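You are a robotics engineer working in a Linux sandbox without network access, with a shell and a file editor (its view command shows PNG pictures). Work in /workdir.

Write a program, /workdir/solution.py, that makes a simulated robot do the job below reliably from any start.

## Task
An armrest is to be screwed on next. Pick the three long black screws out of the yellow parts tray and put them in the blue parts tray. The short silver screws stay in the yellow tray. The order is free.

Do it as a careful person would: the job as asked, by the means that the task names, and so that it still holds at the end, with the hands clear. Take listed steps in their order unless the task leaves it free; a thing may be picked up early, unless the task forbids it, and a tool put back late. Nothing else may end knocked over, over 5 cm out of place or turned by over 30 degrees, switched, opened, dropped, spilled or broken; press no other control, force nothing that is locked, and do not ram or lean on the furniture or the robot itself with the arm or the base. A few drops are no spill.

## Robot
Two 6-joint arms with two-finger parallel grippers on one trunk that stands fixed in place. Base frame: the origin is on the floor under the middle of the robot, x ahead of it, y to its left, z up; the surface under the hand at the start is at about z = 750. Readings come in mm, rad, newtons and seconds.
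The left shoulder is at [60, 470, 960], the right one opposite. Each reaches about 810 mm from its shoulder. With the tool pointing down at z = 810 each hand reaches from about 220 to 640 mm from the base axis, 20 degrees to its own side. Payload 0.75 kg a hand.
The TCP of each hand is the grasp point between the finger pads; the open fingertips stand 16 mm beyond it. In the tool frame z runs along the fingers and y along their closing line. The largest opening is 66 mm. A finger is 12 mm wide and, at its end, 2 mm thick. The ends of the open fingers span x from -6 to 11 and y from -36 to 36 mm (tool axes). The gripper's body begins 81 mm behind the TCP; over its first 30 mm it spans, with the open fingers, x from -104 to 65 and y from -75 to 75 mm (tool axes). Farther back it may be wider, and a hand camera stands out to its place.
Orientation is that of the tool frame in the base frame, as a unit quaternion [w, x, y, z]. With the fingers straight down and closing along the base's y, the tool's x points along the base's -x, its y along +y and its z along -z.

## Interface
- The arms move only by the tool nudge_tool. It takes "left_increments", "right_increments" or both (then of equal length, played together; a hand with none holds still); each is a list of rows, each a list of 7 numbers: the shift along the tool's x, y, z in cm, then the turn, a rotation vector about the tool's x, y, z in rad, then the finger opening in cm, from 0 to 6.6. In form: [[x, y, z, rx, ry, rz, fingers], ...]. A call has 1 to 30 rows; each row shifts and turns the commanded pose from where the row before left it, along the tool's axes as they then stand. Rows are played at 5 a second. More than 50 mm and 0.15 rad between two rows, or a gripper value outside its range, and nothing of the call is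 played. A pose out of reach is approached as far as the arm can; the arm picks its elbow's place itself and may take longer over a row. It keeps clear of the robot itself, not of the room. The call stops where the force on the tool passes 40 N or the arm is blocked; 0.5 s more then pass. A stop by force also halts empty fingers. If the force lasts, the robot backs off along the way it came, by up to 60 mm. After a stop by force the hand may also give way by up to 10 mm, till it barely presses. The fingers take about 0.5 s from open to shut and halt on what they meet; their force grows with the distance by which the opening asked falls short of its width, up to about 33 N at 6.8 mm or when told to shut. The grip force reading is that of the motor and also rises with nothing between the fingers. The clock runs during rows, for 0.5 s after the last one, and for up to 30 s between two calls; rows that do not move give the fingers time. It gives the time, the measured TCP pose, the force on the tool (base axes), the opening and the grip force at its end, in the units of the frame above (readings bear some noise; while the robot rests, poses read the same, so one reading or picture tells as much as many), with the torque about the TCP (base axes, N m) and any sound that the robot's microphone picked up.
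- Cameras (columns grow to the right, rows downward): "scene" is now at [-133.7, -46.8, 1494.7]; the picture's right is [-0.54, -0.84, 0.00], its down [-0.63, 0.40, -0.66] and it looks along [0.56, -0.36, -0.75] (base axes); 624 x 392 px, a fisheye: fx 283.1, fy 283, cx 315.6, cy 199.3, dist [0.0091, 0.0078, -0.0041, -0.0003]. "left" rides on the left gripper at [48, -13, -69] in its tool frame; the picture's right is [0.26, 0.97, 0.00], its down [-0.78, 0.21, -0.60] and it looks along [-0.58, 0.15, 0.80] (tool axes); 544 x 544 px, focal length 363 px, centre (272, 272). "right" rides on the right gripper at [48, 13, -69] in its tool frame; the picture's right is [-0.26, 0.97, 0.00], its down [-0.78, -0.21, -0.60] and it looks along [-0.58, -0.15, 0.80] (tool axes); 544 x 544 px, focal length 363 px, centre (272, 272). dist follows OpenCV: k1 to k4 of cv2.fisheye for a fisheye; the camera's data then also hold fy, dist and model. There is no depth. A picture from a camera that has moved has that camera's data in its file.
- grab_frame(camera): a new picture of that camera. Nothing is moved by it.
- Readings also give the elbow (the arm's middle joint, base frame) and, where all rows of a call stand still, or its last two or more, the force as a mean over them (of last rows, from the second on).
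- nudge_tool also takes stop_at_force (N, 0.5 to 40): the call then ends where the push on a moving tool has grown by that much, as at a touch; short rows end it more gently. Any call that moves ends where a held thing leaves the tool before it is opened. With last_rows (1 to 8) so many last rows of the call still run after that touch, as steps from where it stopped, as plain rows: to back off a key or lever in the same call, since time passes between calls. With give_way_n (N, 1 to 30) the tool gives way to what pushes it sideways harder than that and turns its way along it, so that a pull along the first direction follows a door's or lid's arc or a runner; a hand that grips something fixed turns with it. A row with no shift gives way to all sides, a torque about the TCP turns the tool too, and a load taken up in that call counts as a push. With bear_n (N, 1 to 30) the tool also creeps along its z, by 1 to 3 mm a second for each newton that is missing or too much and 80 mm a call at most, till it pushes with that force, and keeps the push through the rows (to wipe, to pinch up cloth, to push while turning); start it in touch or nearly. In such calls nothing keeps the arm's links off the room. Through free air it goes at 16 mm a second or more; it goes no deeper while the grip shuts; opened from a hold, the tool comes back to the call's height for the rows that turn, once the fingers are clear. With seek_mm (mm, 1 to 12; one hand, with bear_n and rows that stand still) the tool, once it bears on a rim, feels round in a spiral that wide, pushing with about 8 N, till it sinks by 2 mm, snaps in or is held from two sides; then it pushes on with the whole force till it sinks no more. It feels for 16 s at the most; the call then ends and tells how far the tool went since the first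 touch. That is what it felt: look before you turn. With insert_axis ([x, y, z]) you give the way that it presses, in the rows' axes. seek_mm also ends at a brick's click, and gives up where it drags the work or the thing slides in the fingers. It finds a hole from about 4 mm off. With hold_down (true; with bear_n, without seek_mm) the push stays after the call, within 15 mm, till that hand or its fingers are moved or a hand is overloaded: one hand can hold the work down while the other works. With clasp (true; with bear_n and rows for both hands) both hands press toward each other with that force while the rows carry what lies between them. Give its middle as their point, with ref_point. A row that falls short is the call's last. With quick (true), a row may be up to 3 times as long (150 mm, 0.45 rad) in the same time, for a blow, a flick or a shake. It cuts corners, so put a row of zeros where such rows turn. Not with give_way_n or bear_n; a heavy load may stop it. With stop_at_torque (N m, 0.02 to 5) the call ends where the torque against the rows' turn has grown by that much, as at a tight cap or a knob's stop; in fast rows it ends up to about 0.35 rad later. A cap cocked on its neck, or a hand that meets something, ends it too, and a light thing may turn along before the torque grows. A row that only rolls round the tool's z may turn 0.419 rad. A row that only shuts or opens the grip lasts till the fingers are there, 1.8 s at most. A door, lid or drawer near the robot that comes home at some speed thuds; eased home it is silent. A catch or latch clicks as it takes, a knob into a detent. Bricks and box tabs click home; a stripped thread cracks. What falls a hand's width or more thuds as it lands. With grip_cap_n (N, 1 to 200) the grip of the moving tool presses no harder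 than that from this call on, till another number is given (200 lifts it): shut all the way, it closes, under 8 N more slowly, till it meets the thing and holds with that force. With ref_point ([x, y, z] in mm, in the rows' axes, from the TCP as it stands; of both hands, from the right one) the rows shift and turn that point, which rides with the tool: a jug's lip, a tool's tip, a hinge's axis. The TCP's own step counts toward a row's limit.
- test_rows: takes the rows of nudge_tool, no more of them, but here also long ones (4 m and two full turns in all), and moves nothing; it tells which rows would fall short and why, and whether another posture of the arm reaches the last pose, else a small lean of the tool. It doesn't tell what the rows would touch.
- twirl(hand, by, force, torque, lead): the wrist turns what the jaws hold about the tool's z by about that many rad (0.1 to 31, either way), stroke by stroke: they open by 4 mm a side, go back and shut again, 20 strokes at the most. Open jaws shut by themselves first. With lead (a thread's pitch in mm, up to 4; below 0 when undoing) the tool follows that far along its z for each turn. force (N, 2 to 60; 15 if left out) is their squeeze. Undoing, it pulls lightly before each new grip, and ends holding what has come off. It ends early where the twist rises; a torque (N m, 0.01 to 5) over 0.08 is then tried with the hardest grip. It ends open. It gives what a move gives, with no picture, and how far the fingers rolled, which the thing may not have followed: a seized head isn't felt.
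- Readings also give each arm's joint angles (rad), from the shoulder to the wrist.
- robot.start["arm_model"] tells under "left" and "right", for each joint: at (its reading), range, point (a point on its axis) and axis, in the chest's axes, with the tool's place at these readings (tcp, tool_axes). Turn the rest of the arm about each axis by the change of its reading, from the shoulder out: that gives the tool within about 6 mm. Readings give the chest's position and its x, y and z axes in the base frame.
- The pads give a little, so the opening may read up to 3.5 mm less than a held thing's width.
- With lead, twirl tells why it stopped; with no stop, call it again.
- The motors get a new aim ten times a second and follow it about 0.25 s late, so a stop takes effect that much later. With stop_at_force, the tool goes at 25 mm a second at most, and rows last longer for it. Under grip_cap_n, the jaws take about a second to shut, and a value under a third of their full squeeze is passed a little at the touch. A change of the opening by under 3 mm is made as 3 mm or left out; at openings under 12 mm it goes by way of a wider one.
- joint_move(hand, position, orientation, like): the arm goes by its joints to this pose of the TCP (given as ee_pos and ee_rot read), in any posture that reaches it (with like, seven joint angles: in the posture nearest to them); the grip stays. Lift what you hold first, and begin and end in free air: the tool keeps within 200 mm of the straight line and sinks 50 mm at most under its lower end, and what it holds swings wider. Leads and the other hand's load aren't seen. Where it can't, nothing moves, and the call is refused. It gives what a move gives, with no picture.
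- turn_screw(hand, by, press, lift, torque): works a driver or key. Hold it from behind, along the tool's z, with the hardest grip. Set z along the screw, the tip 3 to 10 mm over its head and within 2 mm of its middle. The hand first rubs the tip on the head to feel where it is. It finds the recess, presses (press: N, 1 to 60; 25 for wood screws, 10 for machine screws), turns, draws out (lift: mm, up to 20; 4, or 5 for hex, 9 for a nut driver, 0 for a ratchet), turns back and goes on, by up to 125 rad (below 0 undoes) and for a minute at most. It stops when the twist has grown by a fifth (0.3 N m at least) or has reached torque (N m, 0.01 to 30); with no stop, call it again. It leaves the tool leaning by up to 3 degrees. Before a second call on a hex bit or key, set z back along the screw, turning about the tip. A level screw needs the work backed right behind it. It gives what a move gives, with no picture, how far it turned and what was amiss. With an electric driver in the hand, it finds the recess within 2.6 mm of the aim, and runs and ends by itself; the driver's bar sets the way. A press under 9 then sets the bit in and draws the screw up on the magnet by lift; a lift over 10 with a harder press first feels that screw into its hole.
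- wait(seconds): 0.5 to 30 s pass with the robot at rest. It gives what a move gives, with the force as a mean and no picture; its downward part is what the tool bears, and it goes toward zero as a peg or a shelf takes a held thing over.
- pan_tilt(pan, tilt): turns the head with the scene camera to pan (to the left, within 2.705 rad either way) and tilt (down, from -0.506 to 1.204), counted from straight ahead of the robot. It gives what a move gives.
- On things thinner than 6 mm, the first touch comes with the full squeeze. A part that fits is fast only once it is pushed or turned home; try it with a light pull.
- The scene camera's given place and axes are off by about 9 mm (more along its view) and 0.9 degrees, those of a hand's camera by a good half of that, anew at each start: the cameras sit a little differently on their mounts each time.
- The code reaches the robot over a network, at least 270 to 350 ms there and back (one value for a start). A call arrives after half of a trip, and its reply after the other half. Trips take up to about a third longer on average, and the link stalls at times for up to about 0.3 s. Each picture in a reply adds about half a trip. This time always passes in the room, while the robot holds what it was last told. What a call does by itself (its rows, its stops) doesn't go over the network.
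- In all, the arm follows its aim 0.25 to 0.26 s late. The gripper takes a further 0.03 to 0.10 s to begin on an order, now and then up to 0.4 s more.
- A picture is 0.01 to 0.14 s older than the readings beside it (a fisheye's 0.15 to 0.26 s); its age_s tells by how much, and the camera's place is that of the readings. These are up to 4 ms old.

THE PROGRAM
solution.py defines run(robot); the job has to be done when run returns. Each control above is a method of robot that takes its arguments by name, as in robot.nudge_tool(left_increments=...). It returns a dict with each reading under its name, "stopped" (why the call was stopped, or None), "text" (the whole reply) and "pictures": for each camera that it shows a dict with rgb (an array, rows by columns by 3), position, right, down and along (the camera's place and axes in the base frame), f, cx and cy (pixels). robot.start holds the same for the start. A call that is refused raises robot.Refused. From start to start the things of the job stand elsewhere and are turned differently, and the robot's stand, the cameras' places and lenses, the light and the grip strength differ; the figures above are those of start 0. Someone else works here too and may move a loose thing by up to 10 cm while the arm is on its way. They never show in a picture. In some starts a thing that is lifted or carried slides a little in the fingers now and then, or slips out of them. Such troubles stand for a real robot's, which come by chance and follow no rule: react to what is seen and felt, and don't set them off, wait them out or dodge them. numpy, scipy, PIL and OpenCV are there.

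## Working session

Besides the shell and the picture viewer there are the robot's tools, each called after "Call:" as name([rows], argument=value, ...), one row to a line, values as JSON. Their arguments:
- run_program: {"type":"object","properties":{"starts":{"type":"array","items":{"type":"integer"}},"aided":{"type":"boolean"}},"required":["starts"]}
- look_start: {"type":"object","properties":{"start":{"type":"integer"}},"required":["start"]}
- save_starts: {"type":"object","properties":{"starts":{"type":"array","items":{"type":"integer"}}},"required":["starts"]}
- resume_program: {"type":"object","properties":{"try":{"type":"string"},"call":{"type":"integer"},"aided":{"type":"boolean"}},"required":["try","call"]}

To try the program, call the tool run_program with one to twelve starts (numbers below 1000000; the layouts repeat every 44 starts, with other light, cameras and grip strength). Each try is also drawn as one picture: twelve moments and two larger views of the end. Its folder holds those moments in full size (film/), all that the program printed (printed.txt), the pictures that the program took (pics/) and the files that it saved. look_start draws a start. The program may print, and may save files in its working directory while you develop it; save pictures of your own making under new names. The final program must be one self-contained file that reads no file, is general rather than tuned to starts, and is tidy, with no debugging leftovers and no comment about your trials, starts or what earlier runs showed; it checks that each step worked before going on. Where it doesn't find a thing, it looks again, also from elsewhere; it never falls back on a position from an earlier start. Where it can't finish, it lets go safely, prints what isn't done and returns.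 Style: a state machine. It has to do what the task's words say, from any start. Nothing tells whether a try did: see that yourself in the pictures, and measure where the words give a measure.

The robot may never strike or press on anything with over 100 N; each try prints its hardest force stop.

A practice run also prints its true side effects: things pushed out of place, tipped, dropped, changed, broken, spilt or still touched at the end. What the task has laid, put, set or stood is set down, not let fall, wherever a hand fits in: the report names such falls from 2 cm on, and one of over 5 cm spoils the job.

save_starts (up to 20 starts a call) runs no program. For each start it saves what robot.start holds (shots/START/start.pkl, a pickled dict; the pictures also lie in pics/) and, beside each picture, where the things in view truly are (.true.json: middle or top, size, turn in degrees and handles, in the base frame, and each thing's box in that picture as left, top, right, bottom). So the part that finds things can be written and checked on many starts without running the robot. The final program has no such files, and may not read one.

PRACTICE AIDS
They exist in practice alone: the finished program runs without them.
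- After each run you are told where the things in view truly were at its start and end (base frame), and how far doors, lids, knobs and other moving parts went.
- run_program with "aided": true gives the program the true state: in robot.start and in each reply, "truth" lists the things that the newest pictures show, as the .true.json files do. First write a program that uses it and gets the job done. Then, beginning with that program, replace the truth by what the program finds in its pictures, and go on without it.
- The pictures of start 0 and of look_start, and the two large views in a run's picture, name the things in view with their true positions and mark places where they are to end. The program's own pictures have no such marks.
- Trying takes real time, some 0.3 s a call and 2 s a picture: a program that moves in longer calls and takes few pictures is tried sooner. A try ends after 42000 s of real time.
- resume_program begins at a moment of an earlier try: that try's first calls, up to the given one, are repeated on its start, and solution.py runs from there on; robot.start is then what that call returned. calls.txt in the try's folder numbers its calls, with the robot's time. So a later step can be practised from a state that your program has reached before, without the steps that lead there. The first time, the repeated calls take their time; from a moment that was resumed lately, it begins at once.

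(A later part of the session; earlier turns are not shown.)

```bash
cd /workdir && cat src/e_job.py src/z_dev.py; cat rp.py tp.py mk.sh ed.py
```

```text
# ---------------------------------------------------------------- the job

HEAD_POSES = [(0.0, 0.95), (0.35, 0.85), (-0.35, 0.85), (0.0, 1.15), (0.0, 0.7)]
CARRY_HEIGHT = RIM + 18.0
PRESS = 2.5                 # how far under the floor the fingertips aim, so that they rest on it
RELAY_COST = 7.0            # what a detour by the bench is worth, in the planner's costs
MOST_SETBACKS = 20
TYPICAL_HOLD = np.array([[-10.0, 0.0, -3.0], [10.0, 0.0, -6.5]])


class State(Enum):
    LOCATE = auto()         # find both trays with the scene camera
    COUNT = auto()          # count the screws in the blue tray
    SEEK = auto()           # find the next screw and choose the hand for it
    SEARCH = auto()         # look over the bench for a screw that is in neither tray
    APPROACH = auto()       # steer the fingers down around the screw
    GRASP = auto()          # shut them and lift
    CARRY = auto()          # take the screw over the blue tray
    RELAY = auto()          # take it over a spot on the bench that both hands reach
    SET_DOWN = auto()       # lower it, let go and draw back
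    CONFIRM = auto()        # see that the yellow tray holds no more black screws
    FINISH = auto()


class Job:
    def __init__(self, robot):
        self.robot = robot
        self.arms = [Arm(robot, hand) for hand in ("left", "right")]
        self.arm = self.arms[0]     # the one over the bench; the other is parked
        self.scene = None
        self.trays = {}
        self.delivered = []         # the screws in the blue tray
        self.loose = []             # where screws were laid down or lost on the way
        self.screw = self.plan = self.held = None
        self.setbacks = 0
        self.done = False

    def run(self):
        state = State.LOCATE
        while state is not State.FINISH:
            try:
                state = getattr(self, state.name.lower())()
            except (Setback, self.robot.Refused) as setback:
                state = self.recover(setback)
        self.finish()

    def recover(self, setback):
        print(f"Setback: {setback}.")
        self.setbacks += 1
        if isinstance(setback, Slipped):
            self.loose.append(self.arm.tip[:2])
        if self.setbacks > MOST_SETBACKS:
            return State.FINISH
        if self.arm.holding:
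            return State.CARRY
        return State.COUNT if len(self.trays) == 2 and self.setbacks % 3 else State.LOCATE

    # ------------------------------------------------------------ looking

    def use(self, arm):
        if arm is not self.arm:
            self.arm.park()
            self.arm = arm

    def look(self, subject=None, may_have_moved=True):
        """A picture of the working hand, corrected by the trays in it, and whether `subject` shows."""
        arm = self.arm
        view = arm.look()
        spread = (0.03, 0.03, 4.0) if arm.fault.any() else (0.05, 0.05, 10.0)
        for colour in [subject] if subject else self.trays:
            found = see_tray(view, self.trays[colour], spread, may_have_moved and bool(subject))
            if found:
                self.note_tray(found)
                arm.fault = view.fault
                return view, True
        return view, False

    def note_tray(self, tray):
        if tray.colour == "blue" and self.delivered:
            self.delivered = [screw.carried(self.trays["blue"], tray) for screw in self.delivered]
        self.trays[tray.colour] = tray

    def look_from_head(self):
        for pan, tilt in HEAD_POSES:
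            self.robot.pan_tilt(pan=pan, tilt=tilt)
            self.scene = SceneView(self.robot.grab_frame(camera="scene")["pictures"]["scene"])
            yield self.scene

    def surveys(self, place, subject=None):
        """Views from above of a place or a tray, each from another side, with the screws in them."""
        shunned = []
        for _ in range(3):
            place = self.trays[subject].xy if subject else place
            plans = {arm: plan_survey(arm, place, shunned) for arm in self.arms}
            costs = {arm: plan.cost + 6 * (arm is not self.arm) for arm, plan in plans.items() if plan}
            if not costs:
                return
            self.use(min(costs, key=costs.get))
            self.arm.rise(RIM + 45)
            self.arm.move(plans[self.arm].tip, plans[self.arm].rot, WIDE_OPEN)
            view, seen = self.look(subject)
            if subject and seen and length(self.trays[subject].xy - place) > 45:
                continue
            shunned.append(self.arm.rot)
            if seen or not subject:
                yield find_black_screws(view, self.trays.values(), place, 130)

    def screws_in(self, colour, expected):
        """The black screws in a tray. Where they are not as many as expected, it looks again."""
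        counts = []
        for screws in self.surveys(None, colour):
            counts.append([screw for screw in screws if self.trays[colour].holds(screw.xy)])
            if len(counts[-1]) == expected or len(counts) == 2:
                return counts[-1] if len(counts[-1]) == expected else max(counts, key=len)
        if not counts:
            self.trays.pop(colour)
            raise Setback(f"the {colour} tray is not where it was")
        return counts[0]

    def strays_near(self, place):
        """The black screws around a place that are not in the blue tray."""
        for screws in self.surveys(place):
            screws = [screw for screw in screws if not self.trays["blue"].holds(screw.xy)]
            if screws:
                return screws
        return []

    # ------------------------------------------------------------ the states

    def locate(self):
        for arm in self.arms:
            arm.park()
        self.trays, self.delivered = {}, []
        for scene in self.look_from_head():
            for colour in ("yellow", "blue"):
                tray, share = spot_tray(scene, colour, [520, 0], 420)
                if share > 0.55:
                    self.trays[colour] = tray
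            if len(self.trays) == 2:
                return State.COUNT
        raise Setback("the scene camera does not show both trays")

    def count(self):
        self.delivered = self.screws_in("blue", len(self.delivered))
        return State.CONFIRM if len(self.delivered) >= SCREWS_WANTED else State.SEEK

    def confirm(self):
        if self.screws_in("yellow", 0):
            self.delivered = self.delivered[:SCREWS_WANTED - 1]
            return State.SEEK
        self.done = True
        return State.FINISH

    def seek(self):
        while self.loose:
            place = self.loose[-1]
            screws = self.strays_near(place)
            if any(length(screw.xy - place) < 130 for screw in screws):
                state = self.choose(screws, lambda: self.strays_near(place))
                self.loose.pop()
                return state
            self.loose.pop()
        expected = SCREWS_WANTED - len(self.delivered)
        screws = self.screws_in("yellow", expected)
        if screws:
            return self.choose(screws, lambda: self.screws_in("yellow", expected))
        return State.SEARCH

    def search(self):
        yellow, blue = self.trays["yellow"].xy, self.trays["blue"].xy
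        across = 90 * unit(blue - yellow)[::-1] * [1, -1]
        for side in (0, 1, -1):
            for part in (0.5, 0.0, 1.0):
                place = yellow + part * (blue - yellow) + side * across
                if self.strays_near(place):
                    self.loose.append(place)
                    return State.SEEK
        self.setbacks += MOST_SETBACKS // 3
        raise Setback("a black screw is nowhere to be seen")

    def choose(self, screws, look_again):
        """Settle on a screw and a hand. A hand works only from what its own camera has seen."""
        arm, self.screw, self.plan = self.best_grasp(self.arms, screws)
        if arm is not self.arm or not arm.calibrated:
            self.use(arm)
            arm, self.screw, self.plan = self.best_grasp([arm], look_again())
            self.use(arm)
        return State.APPROACH

    def best_grasp(self, arms, screws):
        trays, options = list(self.trays.values()), []
        for arm in arms:
            onward = plan_set_down(arm, TYPICAL_HOLD, spots_in(self.trays["blue"]), trays, [])
            onward = min(onward.cost, RELAY_COST) if onward else RELAY_COST
            for screw in screws:
                plan = plan_grasp(arm, screw, trays, [other for other in screws if other is not screw])
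                if plan:
                    options.append((plan.cost + onward + 1.5 * (arm is not self.arm), arm, screw, plan))
        if not options:
            raise Setback("no screw is within reach")
        return min(options, key=lambda option: option[0])[1:]

    def follow_screw(self):
        """Look at the chosen screw and keep the plan on it. Returns how far the plan has shifted."""
        home = next((tray for tray in self.trays.values() if tray.holds(self.screw.xy)), None)
        view, _ = self.look(home.colour if home else None, may_have_moved=False)
        expected = self.screw.carried(home, self.trays[home.colour]) if home else self.screw
        screws = find_black_screws(view, self.trays.values(), expected.xy, 30)
        misfits = [length(s.xy - expected.xy) + 12 * abs(wrapped(s.yaw - expected.yaw)) for s in screws]
        if not screws or min(misfits) > 22:
            raise Setback("the screw is not where it was")
        screw = screws[int(np.argmin(misfits))]
        plan = self.plan.following(self.screw, screw)
        shift = length(plan.tip - self.plan.tip)
        self.screw, self.plan = screw, plan
        return shift

    def approach(self):
        arm = self.arm
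        arm.move(self.plan.at_height(RIM + 45), self.plan.rot, GRASP_OPEN)
        for height in (RIM + 20, self.screw.floor + 17):
            arm.move(self.plan.at_height(height), self.plan.rot, pace=20.0)
            if self.follow_screw() > 25:
                raise Setback("the screw has been moved")
        arm.move(self.plan.tip, self.plan.rot, pace=8.0, press=PRESS)
        return State.GRASP

    def grasp(self):
        arm = self.arm
        try:
            self.follow_screw()
            print("   offset", (self.plan.tip - arm.tip) @ arm.rot, "dz", (arm.tip - self.plan.tip)[2].round(1))
        except Setback:
            print("   offset unseen")
        arm.grip(0.0)
        if not 1.0 < arm.opening < 15.0:
            arm.grip(GRASP_OPEN)
            raise Setback("the fingers shut on no screw")
        arm.holding = True
        self.held = (self.screw.placed(SCREW_ENDS) - self.plan.tip) @ self.plan.rot * [1, 0, 1]
        arm.rise(CARRY_HEIGHT)
        return State.CARRY

    def plan_delivery(self):
        return plan_set_down(self.arm, self.held, spots_in(self.trays["blue"]),
                             list(self.trays.values()), self.delivered)

    def carry(self):
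        arm = self.arm
        arm.rise(CARRY_HEIGHT)
        for _ in range(4):
            before, self.plan = self.trays["blue"], self.plan_delivery()
            if self.plan is None or self.plan.cost > RELAY_COST + 3:
                return State.RELAY
            arm.move(self.plan.at_height(CARRY_HEIGHT), self.plan.rot, pace=25.0)
            if not self.look("blue")[1]:
                self.find_blue_again()
            elif length(self.trays["blue"].xy - before.xy) < 15:
                self.plan = self.plan.following(before, self.trays["blue"])
                return State.SET_DOWN
        raise Setback("the blue tray does not show under the hand")

    def find_blue_again(self):
        for scene in self.look_from_head():
            tray, share = spot_tray(scene, "blue", self.trays["blue"].xy, 240, last=self.trays["blue"])
            if share > 0.4:
                self.note_tray(tray)
                return

    def relay(self):
        trays = list(self.trays.values())
        spots = level_grid((trays[0].xy + trays[1].xy) / 2, 150, 10, BENCH).reshape(-1, 3)
        around = level_grid([0, 0], 45, 9, 0).reshape(-1, 3)
        free = self.scene.bare(spots[:, None] + around[length(around) <= 45]).mean(axis=1) > 0.93
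        room = np.minimum(*(tray.outside_by(spots) for tray in trays))
        reach = np.maximum(*(length(spots[:, :2] - arm.chain.shoulder[:2]) for arm in self.arms))
        cost = np.where(free & (room > 25), excess(reach, 570, 50) + excess(-room, -65, 15), np.inf)
        self.plan = plan_set_down(self.arm, self.held, spots[[cost.argmin()]], trays, [])
        if self.plan is None or np.isinf(cost.min()):
            raise Setback("there is no place to lay the screw for the other hand")
        self.arm.move(self.plan.at_height(CARRY_HEIGHT), self.plan.rot, pace=25.0)
        self.look()
        return State.SET_DOWN

    def set_down(self):
        arm, plan = self.arm, self.plan
        arm.move(plan.back(16), plan.rot, pace=15.0)
        arm.move(plan.tip + UP, plan.rot, pace=8.0, press=1.0)
        arm.holding = False
        arm.grip(GRASP_OPEN)
        arm.rise(RIM + 45)
        if not self.trays["blue"].holds(plan.tip):
            self.loose.append(plan.tip[:2])
            return State.SEEK
        self.delivered.append(Screw(plan.tip[:2], 0.0, TRAY_FLOOR))
        return State.COUNT

    def finish(self):
        for arm in self.arms:
            arm.park()
        if not self.done:
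            print(f"Not done: {len(self.delivered)} of {SCREWS_WANTED} black screws are in the blue tray.")


def run(robot):
    Job(robot).run()


# ================================================================ DEV ONLY
import pickle as _pk, time as _tm, traceback as _tb
np.set_printoptions(linewidth=200, suppress=True, precision=1)
import builtins as _bi
def print(*a):
    with open("dbg.txt", "a") as f: _bi.print(*a, file=f)
    if str(a[0]).startswith(("RESULT", "Setback", "Not done", "Traceback")): _bi.print(*a)
_L = {"views": [], "moves": [], "ims": [], "state": ""}
def _wrap(owner, name, after):
    old = getattr(owner, name) if not isinstance(owner, dict) else owner[name]
    def new(*a, **k):
        r = old(*a, **k); after(r, *a, **k); return r
    if isinstance(owner, dict): owner[name] = new
    else: setattr(owner, name, new)
def _desc(arm, p):
    return (f"cost {p.cost:.1f} tip {p.tip} lean {np.degrees(np.arccos(min(1,-p.rot[2,2]))):.0f} side {np.degrees(np.arcsin(p.rot[2,1])):.0f} "
            f"D {arm.chain.stretch(p.tip,p.rot):.0f} roll {arm.chain.joints(p.tip,p.rot)[5]:.1f}")
def _st(name):
    old = getattr(Job, name)
    def new(self):
        _L["state"] = name
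        print(f"== {name} {self.arm.hand} t={_L.get('t',0):.0f}", _desc(self.arm, self.plan) if name in ("approach", "set_down") else "")
        return old(self)
    setattr(Job, name, new)
for _s in State: _st(_s.name.lower())
def _moved(r, self, tip, rot, opening=None, pace=40, press=0):
    touching = press
    e = self.tip - tip; u = unit((tip - self.chain.shoulder) * [1, 1, 0])
    _L["moves"].append((self.hand, tip, rot, self.tip, self.rot, self.lag, touching))
    print(f"   mv z{tip[2]:.0f} D{self.chain.stretch(tip,rot):.0f} err(r,t,z) {np.array([e@u, np.cross(u,e)[2], e[2]])} rot {np.degrees(length(turn_between(rot,self.rot))):.1f} lag{self.lag[1]*1000:.0f} F{_L.get('F')}" + (" TOUCH" if touching else ""))
_wrap(Arm, "move", _moved)
_wrap(Arm, "grip", lambda r, self, o: print(f"   grip {o} -> {self.opening} z {self.tip[2]:.1f} F{_L.get('F')}"))
def _read(r, self, reply):
    _L["t"] = reply.get("time_s", 0); _L["F"] = np.round(reply[self.hand + "_ft_force"]).astype(int)
    if reply.get("stopped") or "out of reach" in reply.get("text", ""): print("   STOP", reply.get("stopped") or reply["text"][:300])
_wrap(Arm, "read", _read)
def _looked(r, self, subject=None, may_have_moved=True):
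    v, ok = r; a = self.arm
    _L["views"].append(dict(picture=v.picture, read_tip=v.read_tip, read_rot=v.read_rot, opening=v.opening, camera_axes=v.camera_axes, camera_place=v.camera_place,
                            wood=v.wood, fault=v.fault, before=_L.get("before"), trays=dict(self.trays), state=_L["state"], subject=subject, ok=ok, screws=[], hand=a.hand,
                            screw=self.screw, holding=a.holding))
    _L["ims"].append((v, dict(self.trays), _L["views"][-1]))
    t = self.trays.get(subject)
    print(f"   look#{len(_L['views'])-1} {subject} {ok}", f"{t.xy} {np.degrees(t.yaw):.1f}" if t else "", f"tilt {np.degrees(a.fault[:2])} dz {a.fault[2]:.1f}")
_wrap(Job, "look", _looked)
_oldlook = Job.look
def _look(self, *a, **k):
    _L["before"] = (dict(self.trays), self.arm.fault.copy()); return _oldlook(self, *a, **k)
Job.look = _look
def _found(r, view, *a):
    _L["views"][-1]["screws"] = r
    print("      screws", *(f"{s.xy} {np.degrees(wrapped(s.yaw)):.0f}" for s in r))
_wrap(globals(), "find_black_screws", _found)
_wrap(globals(), "find_camera_place", lambda r, v: print("   camera", None if r is None else r - v.camera_place))
def _draw(v, trays, rec, i):
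    im = v.picture["rgb"][..., ::-1].copy()
    cv2.drawContours(im, cv2.findContours(v.covered.astype(np.uint8), cv2.RETR_LIST, cv2.CHAIN_APPROX_NONE)[0], -1, (255, 255, 0))
    for t in trays.values():
        P = placed(TRAY_TOP, *t.xy, t.yaw, BENCH)
        if ((P - v.centre) @ v.camera()[1][:, 2]).min() > 10:
            cv2.polylines(im, [np.clip(v.project(P) * 8, -1e5, 1e5).astype(np.int32)], True, (0, 0, 255) if rec["ok"] else (255, 0, 255), 1, cv2.LINE_AA, 3)
    for s in rec["screws"]:
        for p in SCREW_PARTS: cv2.polylines(im, [cv2.convexHull((v.project(s.placed(p)) * 8).astype(np.int32))], True, (0, 255, 0), 1, cv2.LINE_AA, 3)
    im = im[:360]; cv2.putText(im, f"{i} {rec['hand'][0]} {rec['state']}", (5, 350), 0, 1.0, (255, 255, 255), 2)
    return im
def run(robot):
    job = Job(robot)
    try: job.run()
    except Exception: print(_tb.format_exc())
    print("RESULT done", job.done, "setbacks", job.setbacks, "t", _L.get("t"))
    ims = [_draw(*x, i) for i, x in enumerate(_L["ims"])]
    for k in range(0, len(ims), 30):
        part = ims[k:k + 30]
        while len(part) % 6: part.append(part[0] * 0)
        cv2.imwrite(f"ov{k//30}.jpg", cv2.resize(np.vstack([np.hstack(part[i:i + 6]) for i in range(0, len(part), 6)]), None, fx=.5, fy=.5, interpolation=cv2.INTER_AREA))
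    def plain(x):
        if isinstance(x, (Tray, Screw)): return (type(x).__name__, vars(x))
        if isinstance(x, dict): return {k: plain(v) for k, v in x.items()}
        if isinstance(x, (list, tuple)): return [plain(v) for v in x]
        return x
    _pk.dump(plain({"views": _L["views"], "moves": _L["moves"], "scene": job.scene.picture if job.scene else None}), open("log.pkl", "wb"))
    for k in ("views", "moves", "ims"): _L[k].clear()
# offline replay helpers
import sys,pickle,time,json,glob
exec(''.join(open(f'src/{f}.py').read() for f in('a_head','b_vision','c_arm','d_plan')))
np.set_printoptions(linewidth=200,suppress=True,precision=2)
class A: pass
def unplain(x):
    if isinstance(x,tuple) and len(x)==2 and x[0] in('Tray','Screw'): return globals()[x[0]](**x[1])
    if isinstance(x,dict): return {k:unplain(v) for k,v in x.items()}
    if isinstance(x,list): return [unplain(v) for v in x]
    return x
def load(run): return unplain(pickle.load(open(f'{run}/log.pkl','rb')))
def mkview(r,fault=None):
    a=A();a.__dict__.update(r);a.fault=r['fault'] if fault is None else fault
    return HandView(r['picture'],a)
def draw(v,trays,screws,k=1):
    im=cv2.resize(v.picture['rgb'][...,::-1],None,fx=k,fy=k,interpolation=cv2.INTER_CUBIC)
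    f=lambda P:np.clip((v.project(P)*k+(k-1)/2)*8,-1e5,1e5).astype(np.int32)
    for t in trays: cv2.polylines(im,[f(placed(TRAY_TOP,*t.xy,t.yaw,BENCH))],True,(0,0,255),1,cv2.LINE_AA,3)
    for s in screws:
        for p in SCREW_PARTS: cv2.polylines(im,[cv2.convexHull(f(s.placed(p)))],True,(0,255,0),1,cv2.LINE_AA,3)
    return im
import sys,pickle,time,json
exec(''.join(open(f'src/{f}.py').read() for f in('a_head','b_vision','c_arm','d_plan')))
np.set_printoptions(linewidth=200,suppress=True,precision=1)
class Rb: pass
def layout(s):
    T={};S={}
    for c in('scene','left','right'):
        for t in json.load(open(f'shots/{s}/pics/000_{c}.true.json'))['things']:
            if t['name']=='parts tray':T[tuple(t['centre'][:2])]=t['yaw']
    T=sorted(T.items(),key=lambda kv:kv[1] not in(-45,0))
    if s==10:T=[((686,162),-45)]+T
    return [Tray(c,np.array(k,float),np.radians(y)) for c,(k,y) in zip(('yellow','blue'),T)]
if __name__=='__main__':
  for s in (map(int,sys.argv[1:]) if len(sys.argv)>1 else range(44)):
    rb=Rb();rb.start=pickle.load(open(f'shots/{s}/start.pkl','rb'));arms=[Arm(rb,h) for h in('left','right')]
    for a in arms:
        q=a.chain.joints(a.read_tip,a.read_rot);qq=np.array(rb.start[a.hand+'_joint angles'])[[0,1,3,4,5,6]]
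        assert np.abs(abs(q-[0,.197,-.197,0,0,0])-abs(qq)).max()<.02,(q,qq)
    Y,B=layout(s);t0=time.time()
    sc=[Screw(placed(np.array([x,y,0]),*Y.xy,Y.yaw,0)[:2],Y.yaw+np.radians(a),TRAY_FLOOR) for x,y,a in((-44.5,22.5,353),(-44,-23,40),(-2.3,10,87))]
    o=f'{s:2d} '
    for a in arms:
        o+=a.hand[0]+': '
        for x in sc:
            p=plan_grasp(a,x,[Y,B],[y for y in sc if y is not x])
            o+=(f'{p.cost:4.1f}(l{np.degrees(np.arccos(-p.rot[2,2])):2.0f} b{np.degrees(np.arcsin(abs(p.rot[2,1]))):2.0f} D{a.chain.stretch(p.tip,p.rot):.0f}) ' if p else ' '*9+'-'+' '*9)
        held=np.array([[-9,0,-3],[11,0,-6.5]])
        p=plan_set_down(a,held,spots_in(B),[Y,B],[]);o+=f'put {p.cost:4.1f} ' if p else 'put   -  '
        for T in(Y,B):
            p=plan_survey(a,T.xy);o+=f'{p.cost:4.1f} ' if p else '  -  '
    print(o,f'{time.time()-t0:.1f}')
#!/bin/sh
cd /workdir
cat src/a_head.py src/b_vision.py src/c_arm.py src/d_plan.py src/e_job.py > solution.py
[ "$1" = final ] || cat src/z_dev.py >> solution.py
python -c "import ast;ast.parse(open('solution.py').read())" && wc -l solution.py
def sub(f,*pairs):
    s=open(f).read()
    for a,b in zip(pairs[::2],pairs[1::2]):
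        assert s.count(a)==1,(f,a,s.count(a)); s=s.replace(a,b)
    open(f,'w').write(s)
```

```bash
cd /workdir && ls runs && cat runs/008_start5/dbg.txt | head -150
```

```text
004_start0
005_start1
005_start19
005_start33
005_start39
006_start1
006_start19
006_start33
006_start39
007_start7
008_start1
008_start10
008_start19
008_start3
008_start5
008_start9
== locate left t=0 
   mv z1005 D384 err(r,t,z) [-2.6 -0.1  6.2] rot 1.6 lag38 F[14 -4  3]
   mv z1005 D384 err(r,t,z) [-3.3  2.2  5.7] rot 1.6 lag38 F[12  4  2]
== count left t=6 
   mv z872 D552 err(r,t,z) [ 0.4 -0.8  5.6] rot 0.1 lag-2 F[-12  22  -1]
   camera [-5.7  2.1  9. ]
   look#0 blue True [410.9 -88. ] -63.6 tilt [ 0.4 -2.2] dz 1.9
      screws
== seek left t=15 
   mv z873 D564 err(r,t,z) [1.3 1.2 0.9] rot 0.3 lag-2 F[-18  18   1]
   look#1 yellow True [591.5 -44.1] -42.6 tilt [ 1.7 -2.2] dz 1.3
      screws [596.7 -35.6] 44 [544.4 -31.7] -3 [573.9   2. ] -50
   mv z1005 D384 err(r,t,z) [-2.6 -0.8  3.3] rot 1.5 lag38 F[14 -3  2]
   mv z869 D559 err(r,t,z) [1.  0.4 3.3] rot 0.3 lag-2 F[-18 -18  -1]
   camera [ 0.3 -2.6  2. ]
   look#2 yellow True [586.7 -48.6] -45.7 tilt [1.  1.2] dz 1.2
      screws [571.2  -1.7] -51 [592.4 -40.7] 43 [540.  -33.9] -5
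== approach right t=29 cost 3.9 tip [595.  -37.9 757.2] lean 32 side -8 D 579 roll 2.8
   mv z821 D544 err(r,t,z) [-0.4 -0.   2.2] rot 0.3 lag-2 F[2 2 5]
   mv z796 D557 err(r,t,z) [-0.8  0.7 -1.2] rot 0.2 lag-2 F[-17 -14   3]
   look#3 yellow True [585. -47.] -45.1 tilt [1.7 0.3] dz 2.8
      screws [590.5 -39. ] 43
   mv z771 D570 err(r,t,z) [ 0.9  1.4 -0.2] rot 0.2 lag-2 F[-22 -16   4]
   look#4 yellow True [584.8 -46.3] -45.4 tilt [1.9 0.7] dz 3.5
      screws [590.7 -38.9] 43
   mv z757 D579 err(r,t,z) [ 2.1 -0.9  2.1] rot 0.2 lag-6 F[-24 -17   6] TOUCH
== grasp right t=41 
   look#5 yellow False [584.8 -46.3] -45.4 tilt [1.9 0.7] dz 3.5
      screws [592.  -37.9] 44
   offset [-1.3 -0.4  2. ] dz 2.3
   grip 0.0 -> 4.9 z 758.7 F[1 0 4]
   mv z794 D560 err(r,t,z) [ 0.1 -0.7 -2.2] rot 0.2 lag38 F[24 17 -6]
== carry right t=51 
   mv z794 D434 err(r,t,z) [ 1.5 -1.3  3.5] rot 0.9 lag38 F[12 11 -6]
   look#6 blue True [406.1 -88.7] -66.3 tilt [1.5 0.6] dz 2.4
== set_down right t=55 cost 1.0 tip [ 414.5 -103.8  758.5] lean 20 side 4 D 438 roll 2.3
   mv z774 D433 err(r,t,z) [-0.6  0.4  1. ] rot 0.3 lag-2 F[ 1 -1  5]
   mv z759 D438 err(r,t,z) [ 2.6 -1.1  0.3] rot 0.5 lag-4 F[-9 -9  6] TOUCH
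   grip 18.0 -> 17.8 z 759.8 F[2 1 0]
   mv z821 D422 err(r,t,z) [ 1.7 -1.1  3.1] rot 0.6 lag38 F[10 10 -6]
== count right t=64 
   mv z878 D493 err(r,t,z) [ 1.  -2.4 -0.1] rot 0.3 lag-2 F[-11 -15  -2]
   look#7 blue True [409.2 -89.7] -67.0 tilt [1.3 1.7] dz 1.4
      screws [ 420.9 -108.4] 74
== seek right t=67 
   mv z873 D559 err(r,t,z) [ 0.8  0.7 -1. ] rot 0.3 lag-2 F[-19 -17  -2]
   look#8 yellow True [585.4 -43.9] -45.3 tilt [0.9 1.2] dz 0.9
      screws [570.7   1.9] -51 [539.6 -30.3] -5
== approach right t=70 cost 7.1 tip [570.3   3.9 756.8] lean 32 side 32 D 583 roll 1.5
   mv z821 D544 err(r,t,z) [-0.6  0.7 -0.9] rot 0.4 lag-2 F[5 4 5]
   mv z796 D558 err(r,t,z) [-1.  -0.6 -1.3] rot 0.5 lag-2 F[-19 -17   3]
   look#9 yellow True [583.5 -41.9] -45.0 tilt [1.2 1.3] dz 1.5
      screws [568.8   3.5] -49
   mv z771 D573 err(r,t,z) [-0.6  0.2  0.3] rot 0.4 lag-2 F[-19 -17   5]
   look#10 yellow True [585.5 -43.3] -45.1 tilt [1.1 1.2] dz 2.1
      screws [569.5   3.2] -50
   mv z757 D583 err(r,t,z) [ 2.7 -0.6  4.3] rot 0.5 lag-6 F[-16 -14   8] TOUCH
== grasp right t=82 
   look#11 yellow True [586.9 -41.2] -46.2 tilt [1. 1.] dz 1.7
      screws [571.9   5.9] -50
   offset [ 0.9 -0.6  3.9] dz 3.7
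   grip 0.0 -> 4.7 z 759.0 F[-12 -11   6]
   mv z794 D562 err(r,t,z) [ 0.3 -1.2 -2.2] rot 0.4 lag38 F[21 21 -7]
== carry right t=92 
   mv z794 D509 err(r,t,z) [ 1.  -1.5  0.3] rot 0.8 lag38 F[13 15 -6]
   look#12 blue True [409.5 -90.2] -66.6 tilt [1.5 1.5] dz 0.9
== set_down right t=95 cost 0.0 tip [380.8 -80.3 756.4] lean 0 side 0 D 507 roll 1.0
   mv z772 D507 err(r,t,z) [-1.1 -0.9 -1.2] rot 0.5 lag-2 F[-7 -9  3]
   mv z757 D507 err(r,t,z) [ 2.2 -0.6  1. ] rot 0.2 lag-4 F[-11 -13   4] TOUCH
   grip 18.0 -> 18.2 z 758.3 F[-4 -4  3]
   mv z821 D514 err(r,t,z) [ 1.7 -0.3  1.8] rot 0.5 lag38 F[-3 -2 -8]
== count right t=104 
   mv z878 D509 err(r,t,z) [ 1.4 -0.6  1.1] rot 0.6 lag38 F[12 16 -2]
   look#13 blue True [409.3 -91.3] -66.9 tilt [1.1 2.4] dz 1.7
      screws [384.3 -80.3] -11 [ 421.1 -109.9] 74
== seek right t=106 
   mv z871 D559 err(r,t,z) [ 1.6 -1.2  0.8] rot 0.4 lag-2 F[-18 -16  -2]
   look#14 yellow True [586.3 -43.8] -45.0 tilt [0.9 1.4] dz 1.0
      screws [540.8 -31.3] -8
== approach right t=111 cost 11.1 tip [541.  -30.9 756.2] lean 20 side 7 D 585 roll 0.8
   mv z821 D567 err(r,t,z) [-0.3 -0.   0.6] rot 0.3 lag-2 F[-18 -20   1]
   mv z796 D573 err(r,t,z) [ 0.3  1.5 -0.4] rot 0.5 lag-2 F[-16 -16   3]
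   look#15 yellow True [582.9 -46.2] -44.4 tilt [-0.6  1.8] dz -2.1
      screws [539.4 -32. ] -9
   mv z771 D579 err(r,t,z) [ 0.2 -0.9  0.1] rot 0.2 lag-2 F[-18 -18   4]
   look#16 yellow False [582.9 -46.2] -44.4 tilt [-0.6  1.8] dz -2.1
      screws [538.3 -30.9] -8
   mv z756 D583 err(r,t,z) [3.7 0.5 5.1] rot 1.0 lag-6 F[-12 -12   8] TOUCH
== grasp right t=125 
   look#17 yellow True [584.5 -45.2] -43.5 tilt [1.2 0.4] dz -2.6
      screws [537.4 -30.3] -11
   offset [ 4.8 -2.6  2.8] dz 4.7
   grip 0.0 -> 0.0 z 756.5 F[-3 -3  4]
   grip 18.0 -> 18.4 z 756.5 F[2 2 0]
Setback: the fingers shut on no screw.
== count right t=131 
   mv z821 D554 err(r,t,z) [-2.   0.7 -0.7] rot 0.3 lag38 F[19 19 -5]
   mv z878 D506 err(r,t,z) [-2.2  1.2  2. ] rot 0.7 lag38 F[ 8  8 -4]
   look#18 blue True [409.6 -92.2] -66.9 tilt [0.9 2.5] dz 2.1
      screws [384.5 -81.1] -12 [ 421.6 -110.7] 76
== seek right t=136 
   mv z873 D559 err(r,t,z) [1.  0.1 1.9] rot 0.7 lag-2 F[-6 -6  2]
   look#19 yellow True [579.3 -43.6] -42.5 tilt [0.9 1. ] dz 0.5
      screws [531.6 -14.5] 37
== approach right t=143 cost 15.0 tip [532.4 -13.2 757.8] lean 36 side -16 D 564 roll 2.4
   mv z821 D535 err(r,t,z) [-1.1  0.9 -0.2] rot 0.3 lag-2 F[4 3 4]
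   mv z796 D545 err(r,t,z) [-1.2  0.1 -1.8] rot 0.2 lag-2 F[-15 -10   3]
   look#20 yellow True [579.1 -45.2] -42.0 tilt [ 1.7 -0.2] dz 0.8
      screws [529.6 -18.2] 39
   mv z771 D557 err(r,t,z) [-0.6 -0.3  0.2] rot 0.4 lag-2 F[-19 -15   4]
   look#21 yellow True [579.3 -45.5] -42.8 tilt [1.5 0.8] dz 1.6
      screws [529.5 -18.2] 38
   mv z758 D562 err(r,t,z) [2.2 0.7 1. ] rot 0.3 lag-6 F[-7 -6  5] TOUCH
== grasp right t=154 
   look#22 yellow True [579.  -39.9] -42.8 tilt [ 1.7 -0.7] dz 1.5
      screws [527.9 -14.6] 40
   offset [-0.7 -2.3  1.7] dz 1.1
   grip 0.0 -> 0.0 z 759.5 F[-3 -3  4]
   grip 18.0 -> 18.4 z 759.8 F[ 4  2 -1]
Setback: the fingers shut on no screw.
== count right t=160 
   mv z821 D528 err(r,t,z) [1.  0.5 0.5] rot 0.2 lag38 F[18 13 -6]
   mv z878 D493 err(r,t,z) [ 1.1 -0.2  2. ] rot 0.5 lag38 F[13 14 -2]
   look#23 blue True [409.7 -89.9] -67.0 tilt [1.4 1.4] dz 1.7
      screws [384.3 -79.3] -9 [ 421.4 -108.7] 74
== seek right t=165 
   mv z874 D559 err(r,t,z) [ 0.9 -0.6 -0.2] rot 0.2 lag-2 F[-18 -16   0]
   look#24 yellow True [578.2 -36. ] -46.4 tilt [1.  1.1] dz 0.9
      screws [536.2 -10.4] 15
== approach right t=169 cost 7.8 tip [538.   -9.3 757.6] lean 32 side 23 D 561 roll 0.2
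   mv z821 D527 err(r,t,z) [-0.5 -0.2  0.7] rot 0.1 lag38 F[14 12 -5]
   mv z796 D539 err(r,t,z) [0.4 0.6 0.9] rot 0.2 lag-2 F[-16 -14   4]
   look#25 yellow False [578.2 -36. ] -46.4 tilt [1.  1.1] dz 0.9
      screws [532.  -12.8] 19
   mv z771 D552 err(r,t,z) [-0.2  0.8 -0.9] rot 0.2 lag-2 F[-18 -15   4]
   look#26 yellow False [578.2 -36. ] -46.4 tilt [1.  1.1] dz 0.9
      screws [530.7 -13.2] 18
   mv z758 D558 err(r,t,z) [ 1.8 -0.8  2.3] rot 0.4 lag-6 F[-16 -15   8] TOUCH
== grasp right t=183 
   look#27 yellow False [578.2 -36. ] -46.4 tilt [1.  1.1] dz 0.9
      screws [530.6 -12.6] 18
   offset [2.5 0.1 1.9] dz 2.5
   grip 0.0 -> 4.3 z 757.5 F[-12 -10   6]
   mv z794 D539 err(r,t,z) [-2.   0.6 -0.7] rot 0.4 lag38 F[19 16 -6]
== carry right t=193 
   mv z794 D508 err(r,t,z) [-0.4 -1.9  1.4] rot 0.3 lag38 F[13 15 -7]
   look#28 blue True [408.3 -91.3] -66.5 tilt [0.  1.2] dz 1.0
== set_down right t=196 cost 0.6 tip [411.9 -47.8 758.9] lean 12 side 4 D 511 roll -0.1
   mv z775 D508 err(r,t,z) [ 0.7 -0.4  1.8] rot 0.4 lag-2 F[3 5 5]
   STOP stopped in row 8 (right hand): the held thing left the tool; the commanded pose is now the measured one
```

View /workdir/runs/008_start10/ov0.jpg

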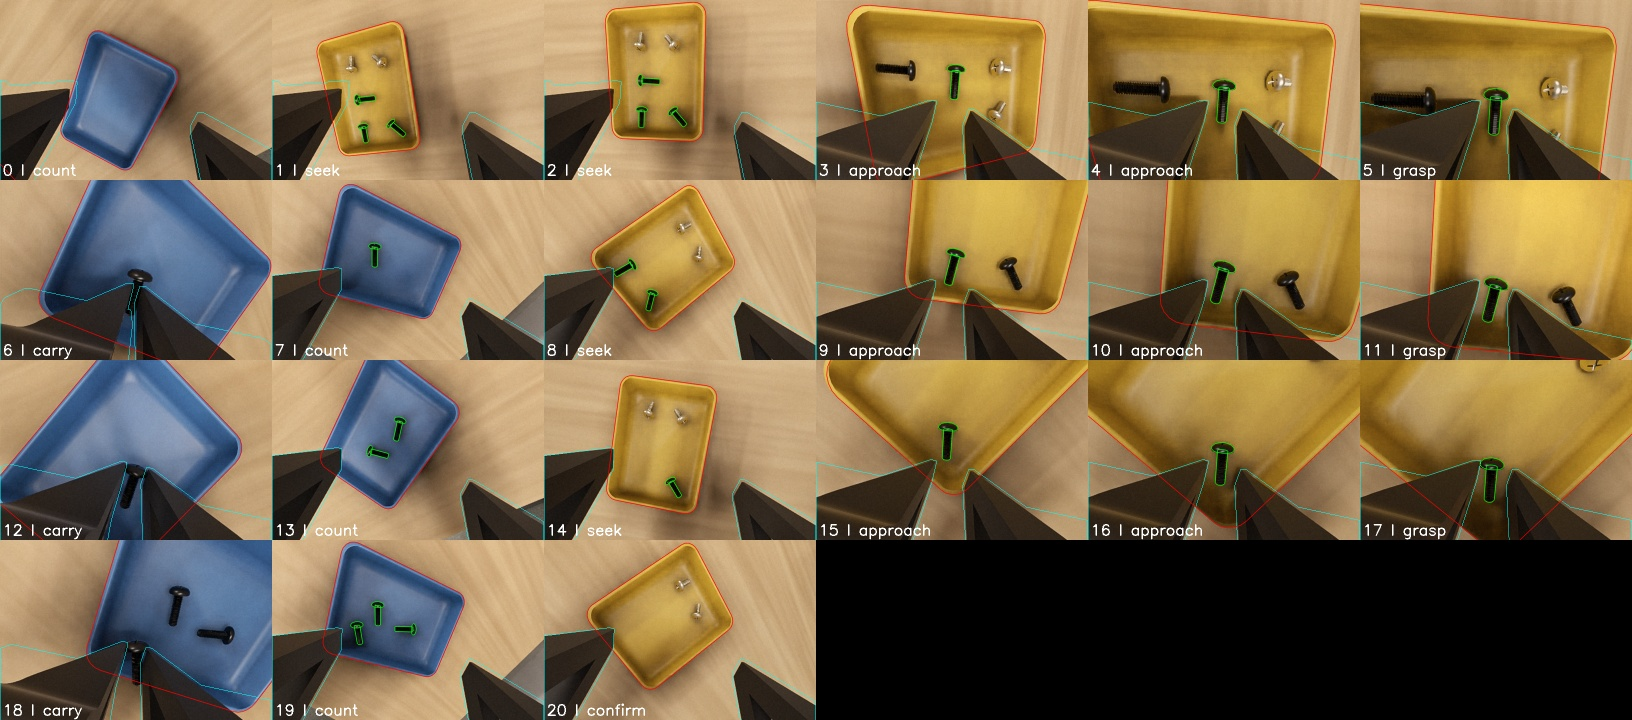

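```bash
cd /workdir && for r in runs/007_start7 runs/008_*; do echo $r; grep -E "camera|== approach|offset|grip 0.0|TOUCH|look#" $r/dbg.txt | awk '/camera/{print} /== approach/{a=$3" "$6" "$(NF-7)" "$(NF-6)" "$(NF-5)" "$(NF-4)" "$(NF-2)} /look#/{l=$NF} /TOUCH/{t=$0; sub(/.*err\(r,t,z\)/,"",t); sub(/rot.*F/,"F",t); dz=l} /offset/{o=$0} /grip 0.0/{print a, "dz",dz, t, o, "->", $4}' | sed 's/  */ /g; s/TOUCH//'; done
```

```text
runs/007_start7
runs/008_start1
 camera [-0.7 4.8 1.2]
 camera [-3.8 -1.4 4.7]
right 3.5 lean 32 side 2 572 dz 6.8 [ 3. -0.1 3.7] F[-19 -22 8]  offset [0.5 0.1 3.9] dz 3.6 -> 4.9
right 7.2 lean 32 side 32 585 dz 8.6 [3.4 0.3 8. ] F[-16 -18 11]  offset [-0.7 -0.7 9.9] dz 8.7 -> 3.8
right 7.9 lean 20 side 11 581 dz 4.8 [2.8 1. 4.7] F[1 2 6]  offset [ 0.6 -4.3 6. ] dz 6.7 -> 11.2
runs/008_start10
 camera None
 camera None
 camera None
 camera [1.8 1.7 5.5]
left 5.9 lean 32 side 19 588 dz 3.1 [2.6 0.3 4.4] F[ 4 -1 6]  offset [-0.9 0.6 4.9] dz 4.3 -> 4.8
left 11.0 lean 24 side -3 587 dz 1.0 [ 4.6 -0.7 7.8] F[-27 10 8]  offset [-4.9 0.2 6.3] dz 7.8 -> 11.6
left 11.8 lean 20 side -3 580 dz 3.3 [4.3 0.1 8.4] F[-24 12 10]  offset [-7.1 -0.2 6.6] dz 8.7 -> 10.8
runs/008_start19
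 camera [ 1.1 2.5 -1.1]
 camera [ 2. -4.1 0.7]
right 3.2 lean 36 side -14 559 dz -0.2 [2.5 0.5 2.1] F[-13 -10 7]  offset [-1.3 0.4 2.2] dz 2.5 -> 4.8
right 6.5 lean 32 side 32 578 dz 2.8 [3.1 0.9 5.8] F[-14 -14 8]  offset [0.6 0. 5.3] dz 4.5 -> 4.7
right 8.5 lean 20 side 11 583 dz -0.1 [1.8 0.8 4.9] F[-16 -16 7]  offset [ 1.1 -2.5 5.3] dz 5.8 -> 4.9
runs/008_start3
 camera [ 1.4 -0.7 5.7]
left 3.9 lean 32 side 22 565 dz -0.6 [2.2 0.4 3.7] F[-20 16 8]  offset [-0.1 1.2 4.8] dz 3.6 -> 4.1
left 7.5 lean 16 side -0 582 dz -2.0 [ 2.8 -1. 1.6] F[-8 3 6]  offset unseen -> 11.3
 camera [-5.6 -2.6 5.7]
left 14.5 lean 24 side -17 586 dz 1.4 [ 7.4 -1.9 18.2] F[-4 0 17]  offset [ 1.3 0.2 20.6] dz 18.3 -> 0.0
left 17.2 lean 28 side -13 555 dz 0.8 [ 9.9 -2.8 19.3] F[-17 13 17]  offset [ 0.1 -0.7 22.4] dz 19.3 -> 0.0
left 26.0 lean 20 side -9 588 dz -5.1 [ 0.7 1.9 -2.7] F[-17 14 4]  offset [ 5.4 -0.9 -4.6] dz -2.9 -> 1.9
runs/008_start5
 camera [-5.7 2.1 9. ]
 camera [ 0.3 -2.6 2. ]
right 3.9 lean 32 side -8 579 dz 3.5 [ 2.1 -0.9 2.1] F[-24 -17 6]  offset [-1.3 -0.4 2. ] dz 2.3 -> 4.9
right 7.1 lean 32 side 32 583 dz 2.1 [ 2.7 -0.6 4.3] F[-16 -14 8]  offset [ 0.9 -0.6 3.9] dz 3.7 -> 4.7
right 11.1 lean 20 side 7 585 dz -2.1 [3.7 0.5 5.1] F[-12 -12 8]  offset [ 4.8 -2.6 2.8] dz 4.7 -> 0.0
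right 15.0 lean 36 side -16 564 dz 1.6 [2.2 0.7 1. ] F[-7 -6 5]  offset [-0.7 -2.3 1.7] dz 1.1 -> 0.0
right 7.8 lean 32 side 23 561 dz 0.9 [ 1.8 -0.8 2.3] F[-16 -15 8]  offset [2.5 0.1 1.9] dz 2.5 -> 4.3
runs/008_start9
 camera [0.4 0.2 1. ]
left 0.0 lean 4 side 0 527 dz 0.2 [0.1 0.1 0.2] F[0 1 8]  offset [-0.4 -0.1 0.1] dz 0.2 -> 5.0
 camera [-1.6 -7.5 -3.2]
right 0.0 lean 0 side 0 527 dz 1.6 [0.3 1.2 0.2] F[4 7 8]  offset [ 0.1 -1.6 0.4] dz 0.4 -> 5.0
left 0.1 lean 4 side 3 493 dz 0.6 [-0.3 0.7 0.2] F[-1 0 10]  offset [-0.5 -1.6 -0.2] dz -0.1 -> 4.9
right 0.0 lean 0 side 0 540 dz -2.9 [-1.7 0.6 -2.2] F[2 5 5]  offset [ 0.5 0.4 -2.2] dz -2.2 -> 4.3
left 1.6 lean 28 side -1 529 dz 6.6 [ 0.6 -0.1 1. ] F[ 8 -3 8]  offset [ 0.1 -1.1 1.7] dz 1.4 -> 9.7
right 0.0 lean 0 side 0 539 dz 3.5 [ 1.1 -0.2 2. ] F[-3 -8 10]  offset [-0.7 0.1 1.6] dz 1.6 -> 4.3grep: runs/007_start7/dbg.txt: No such file or directory
```

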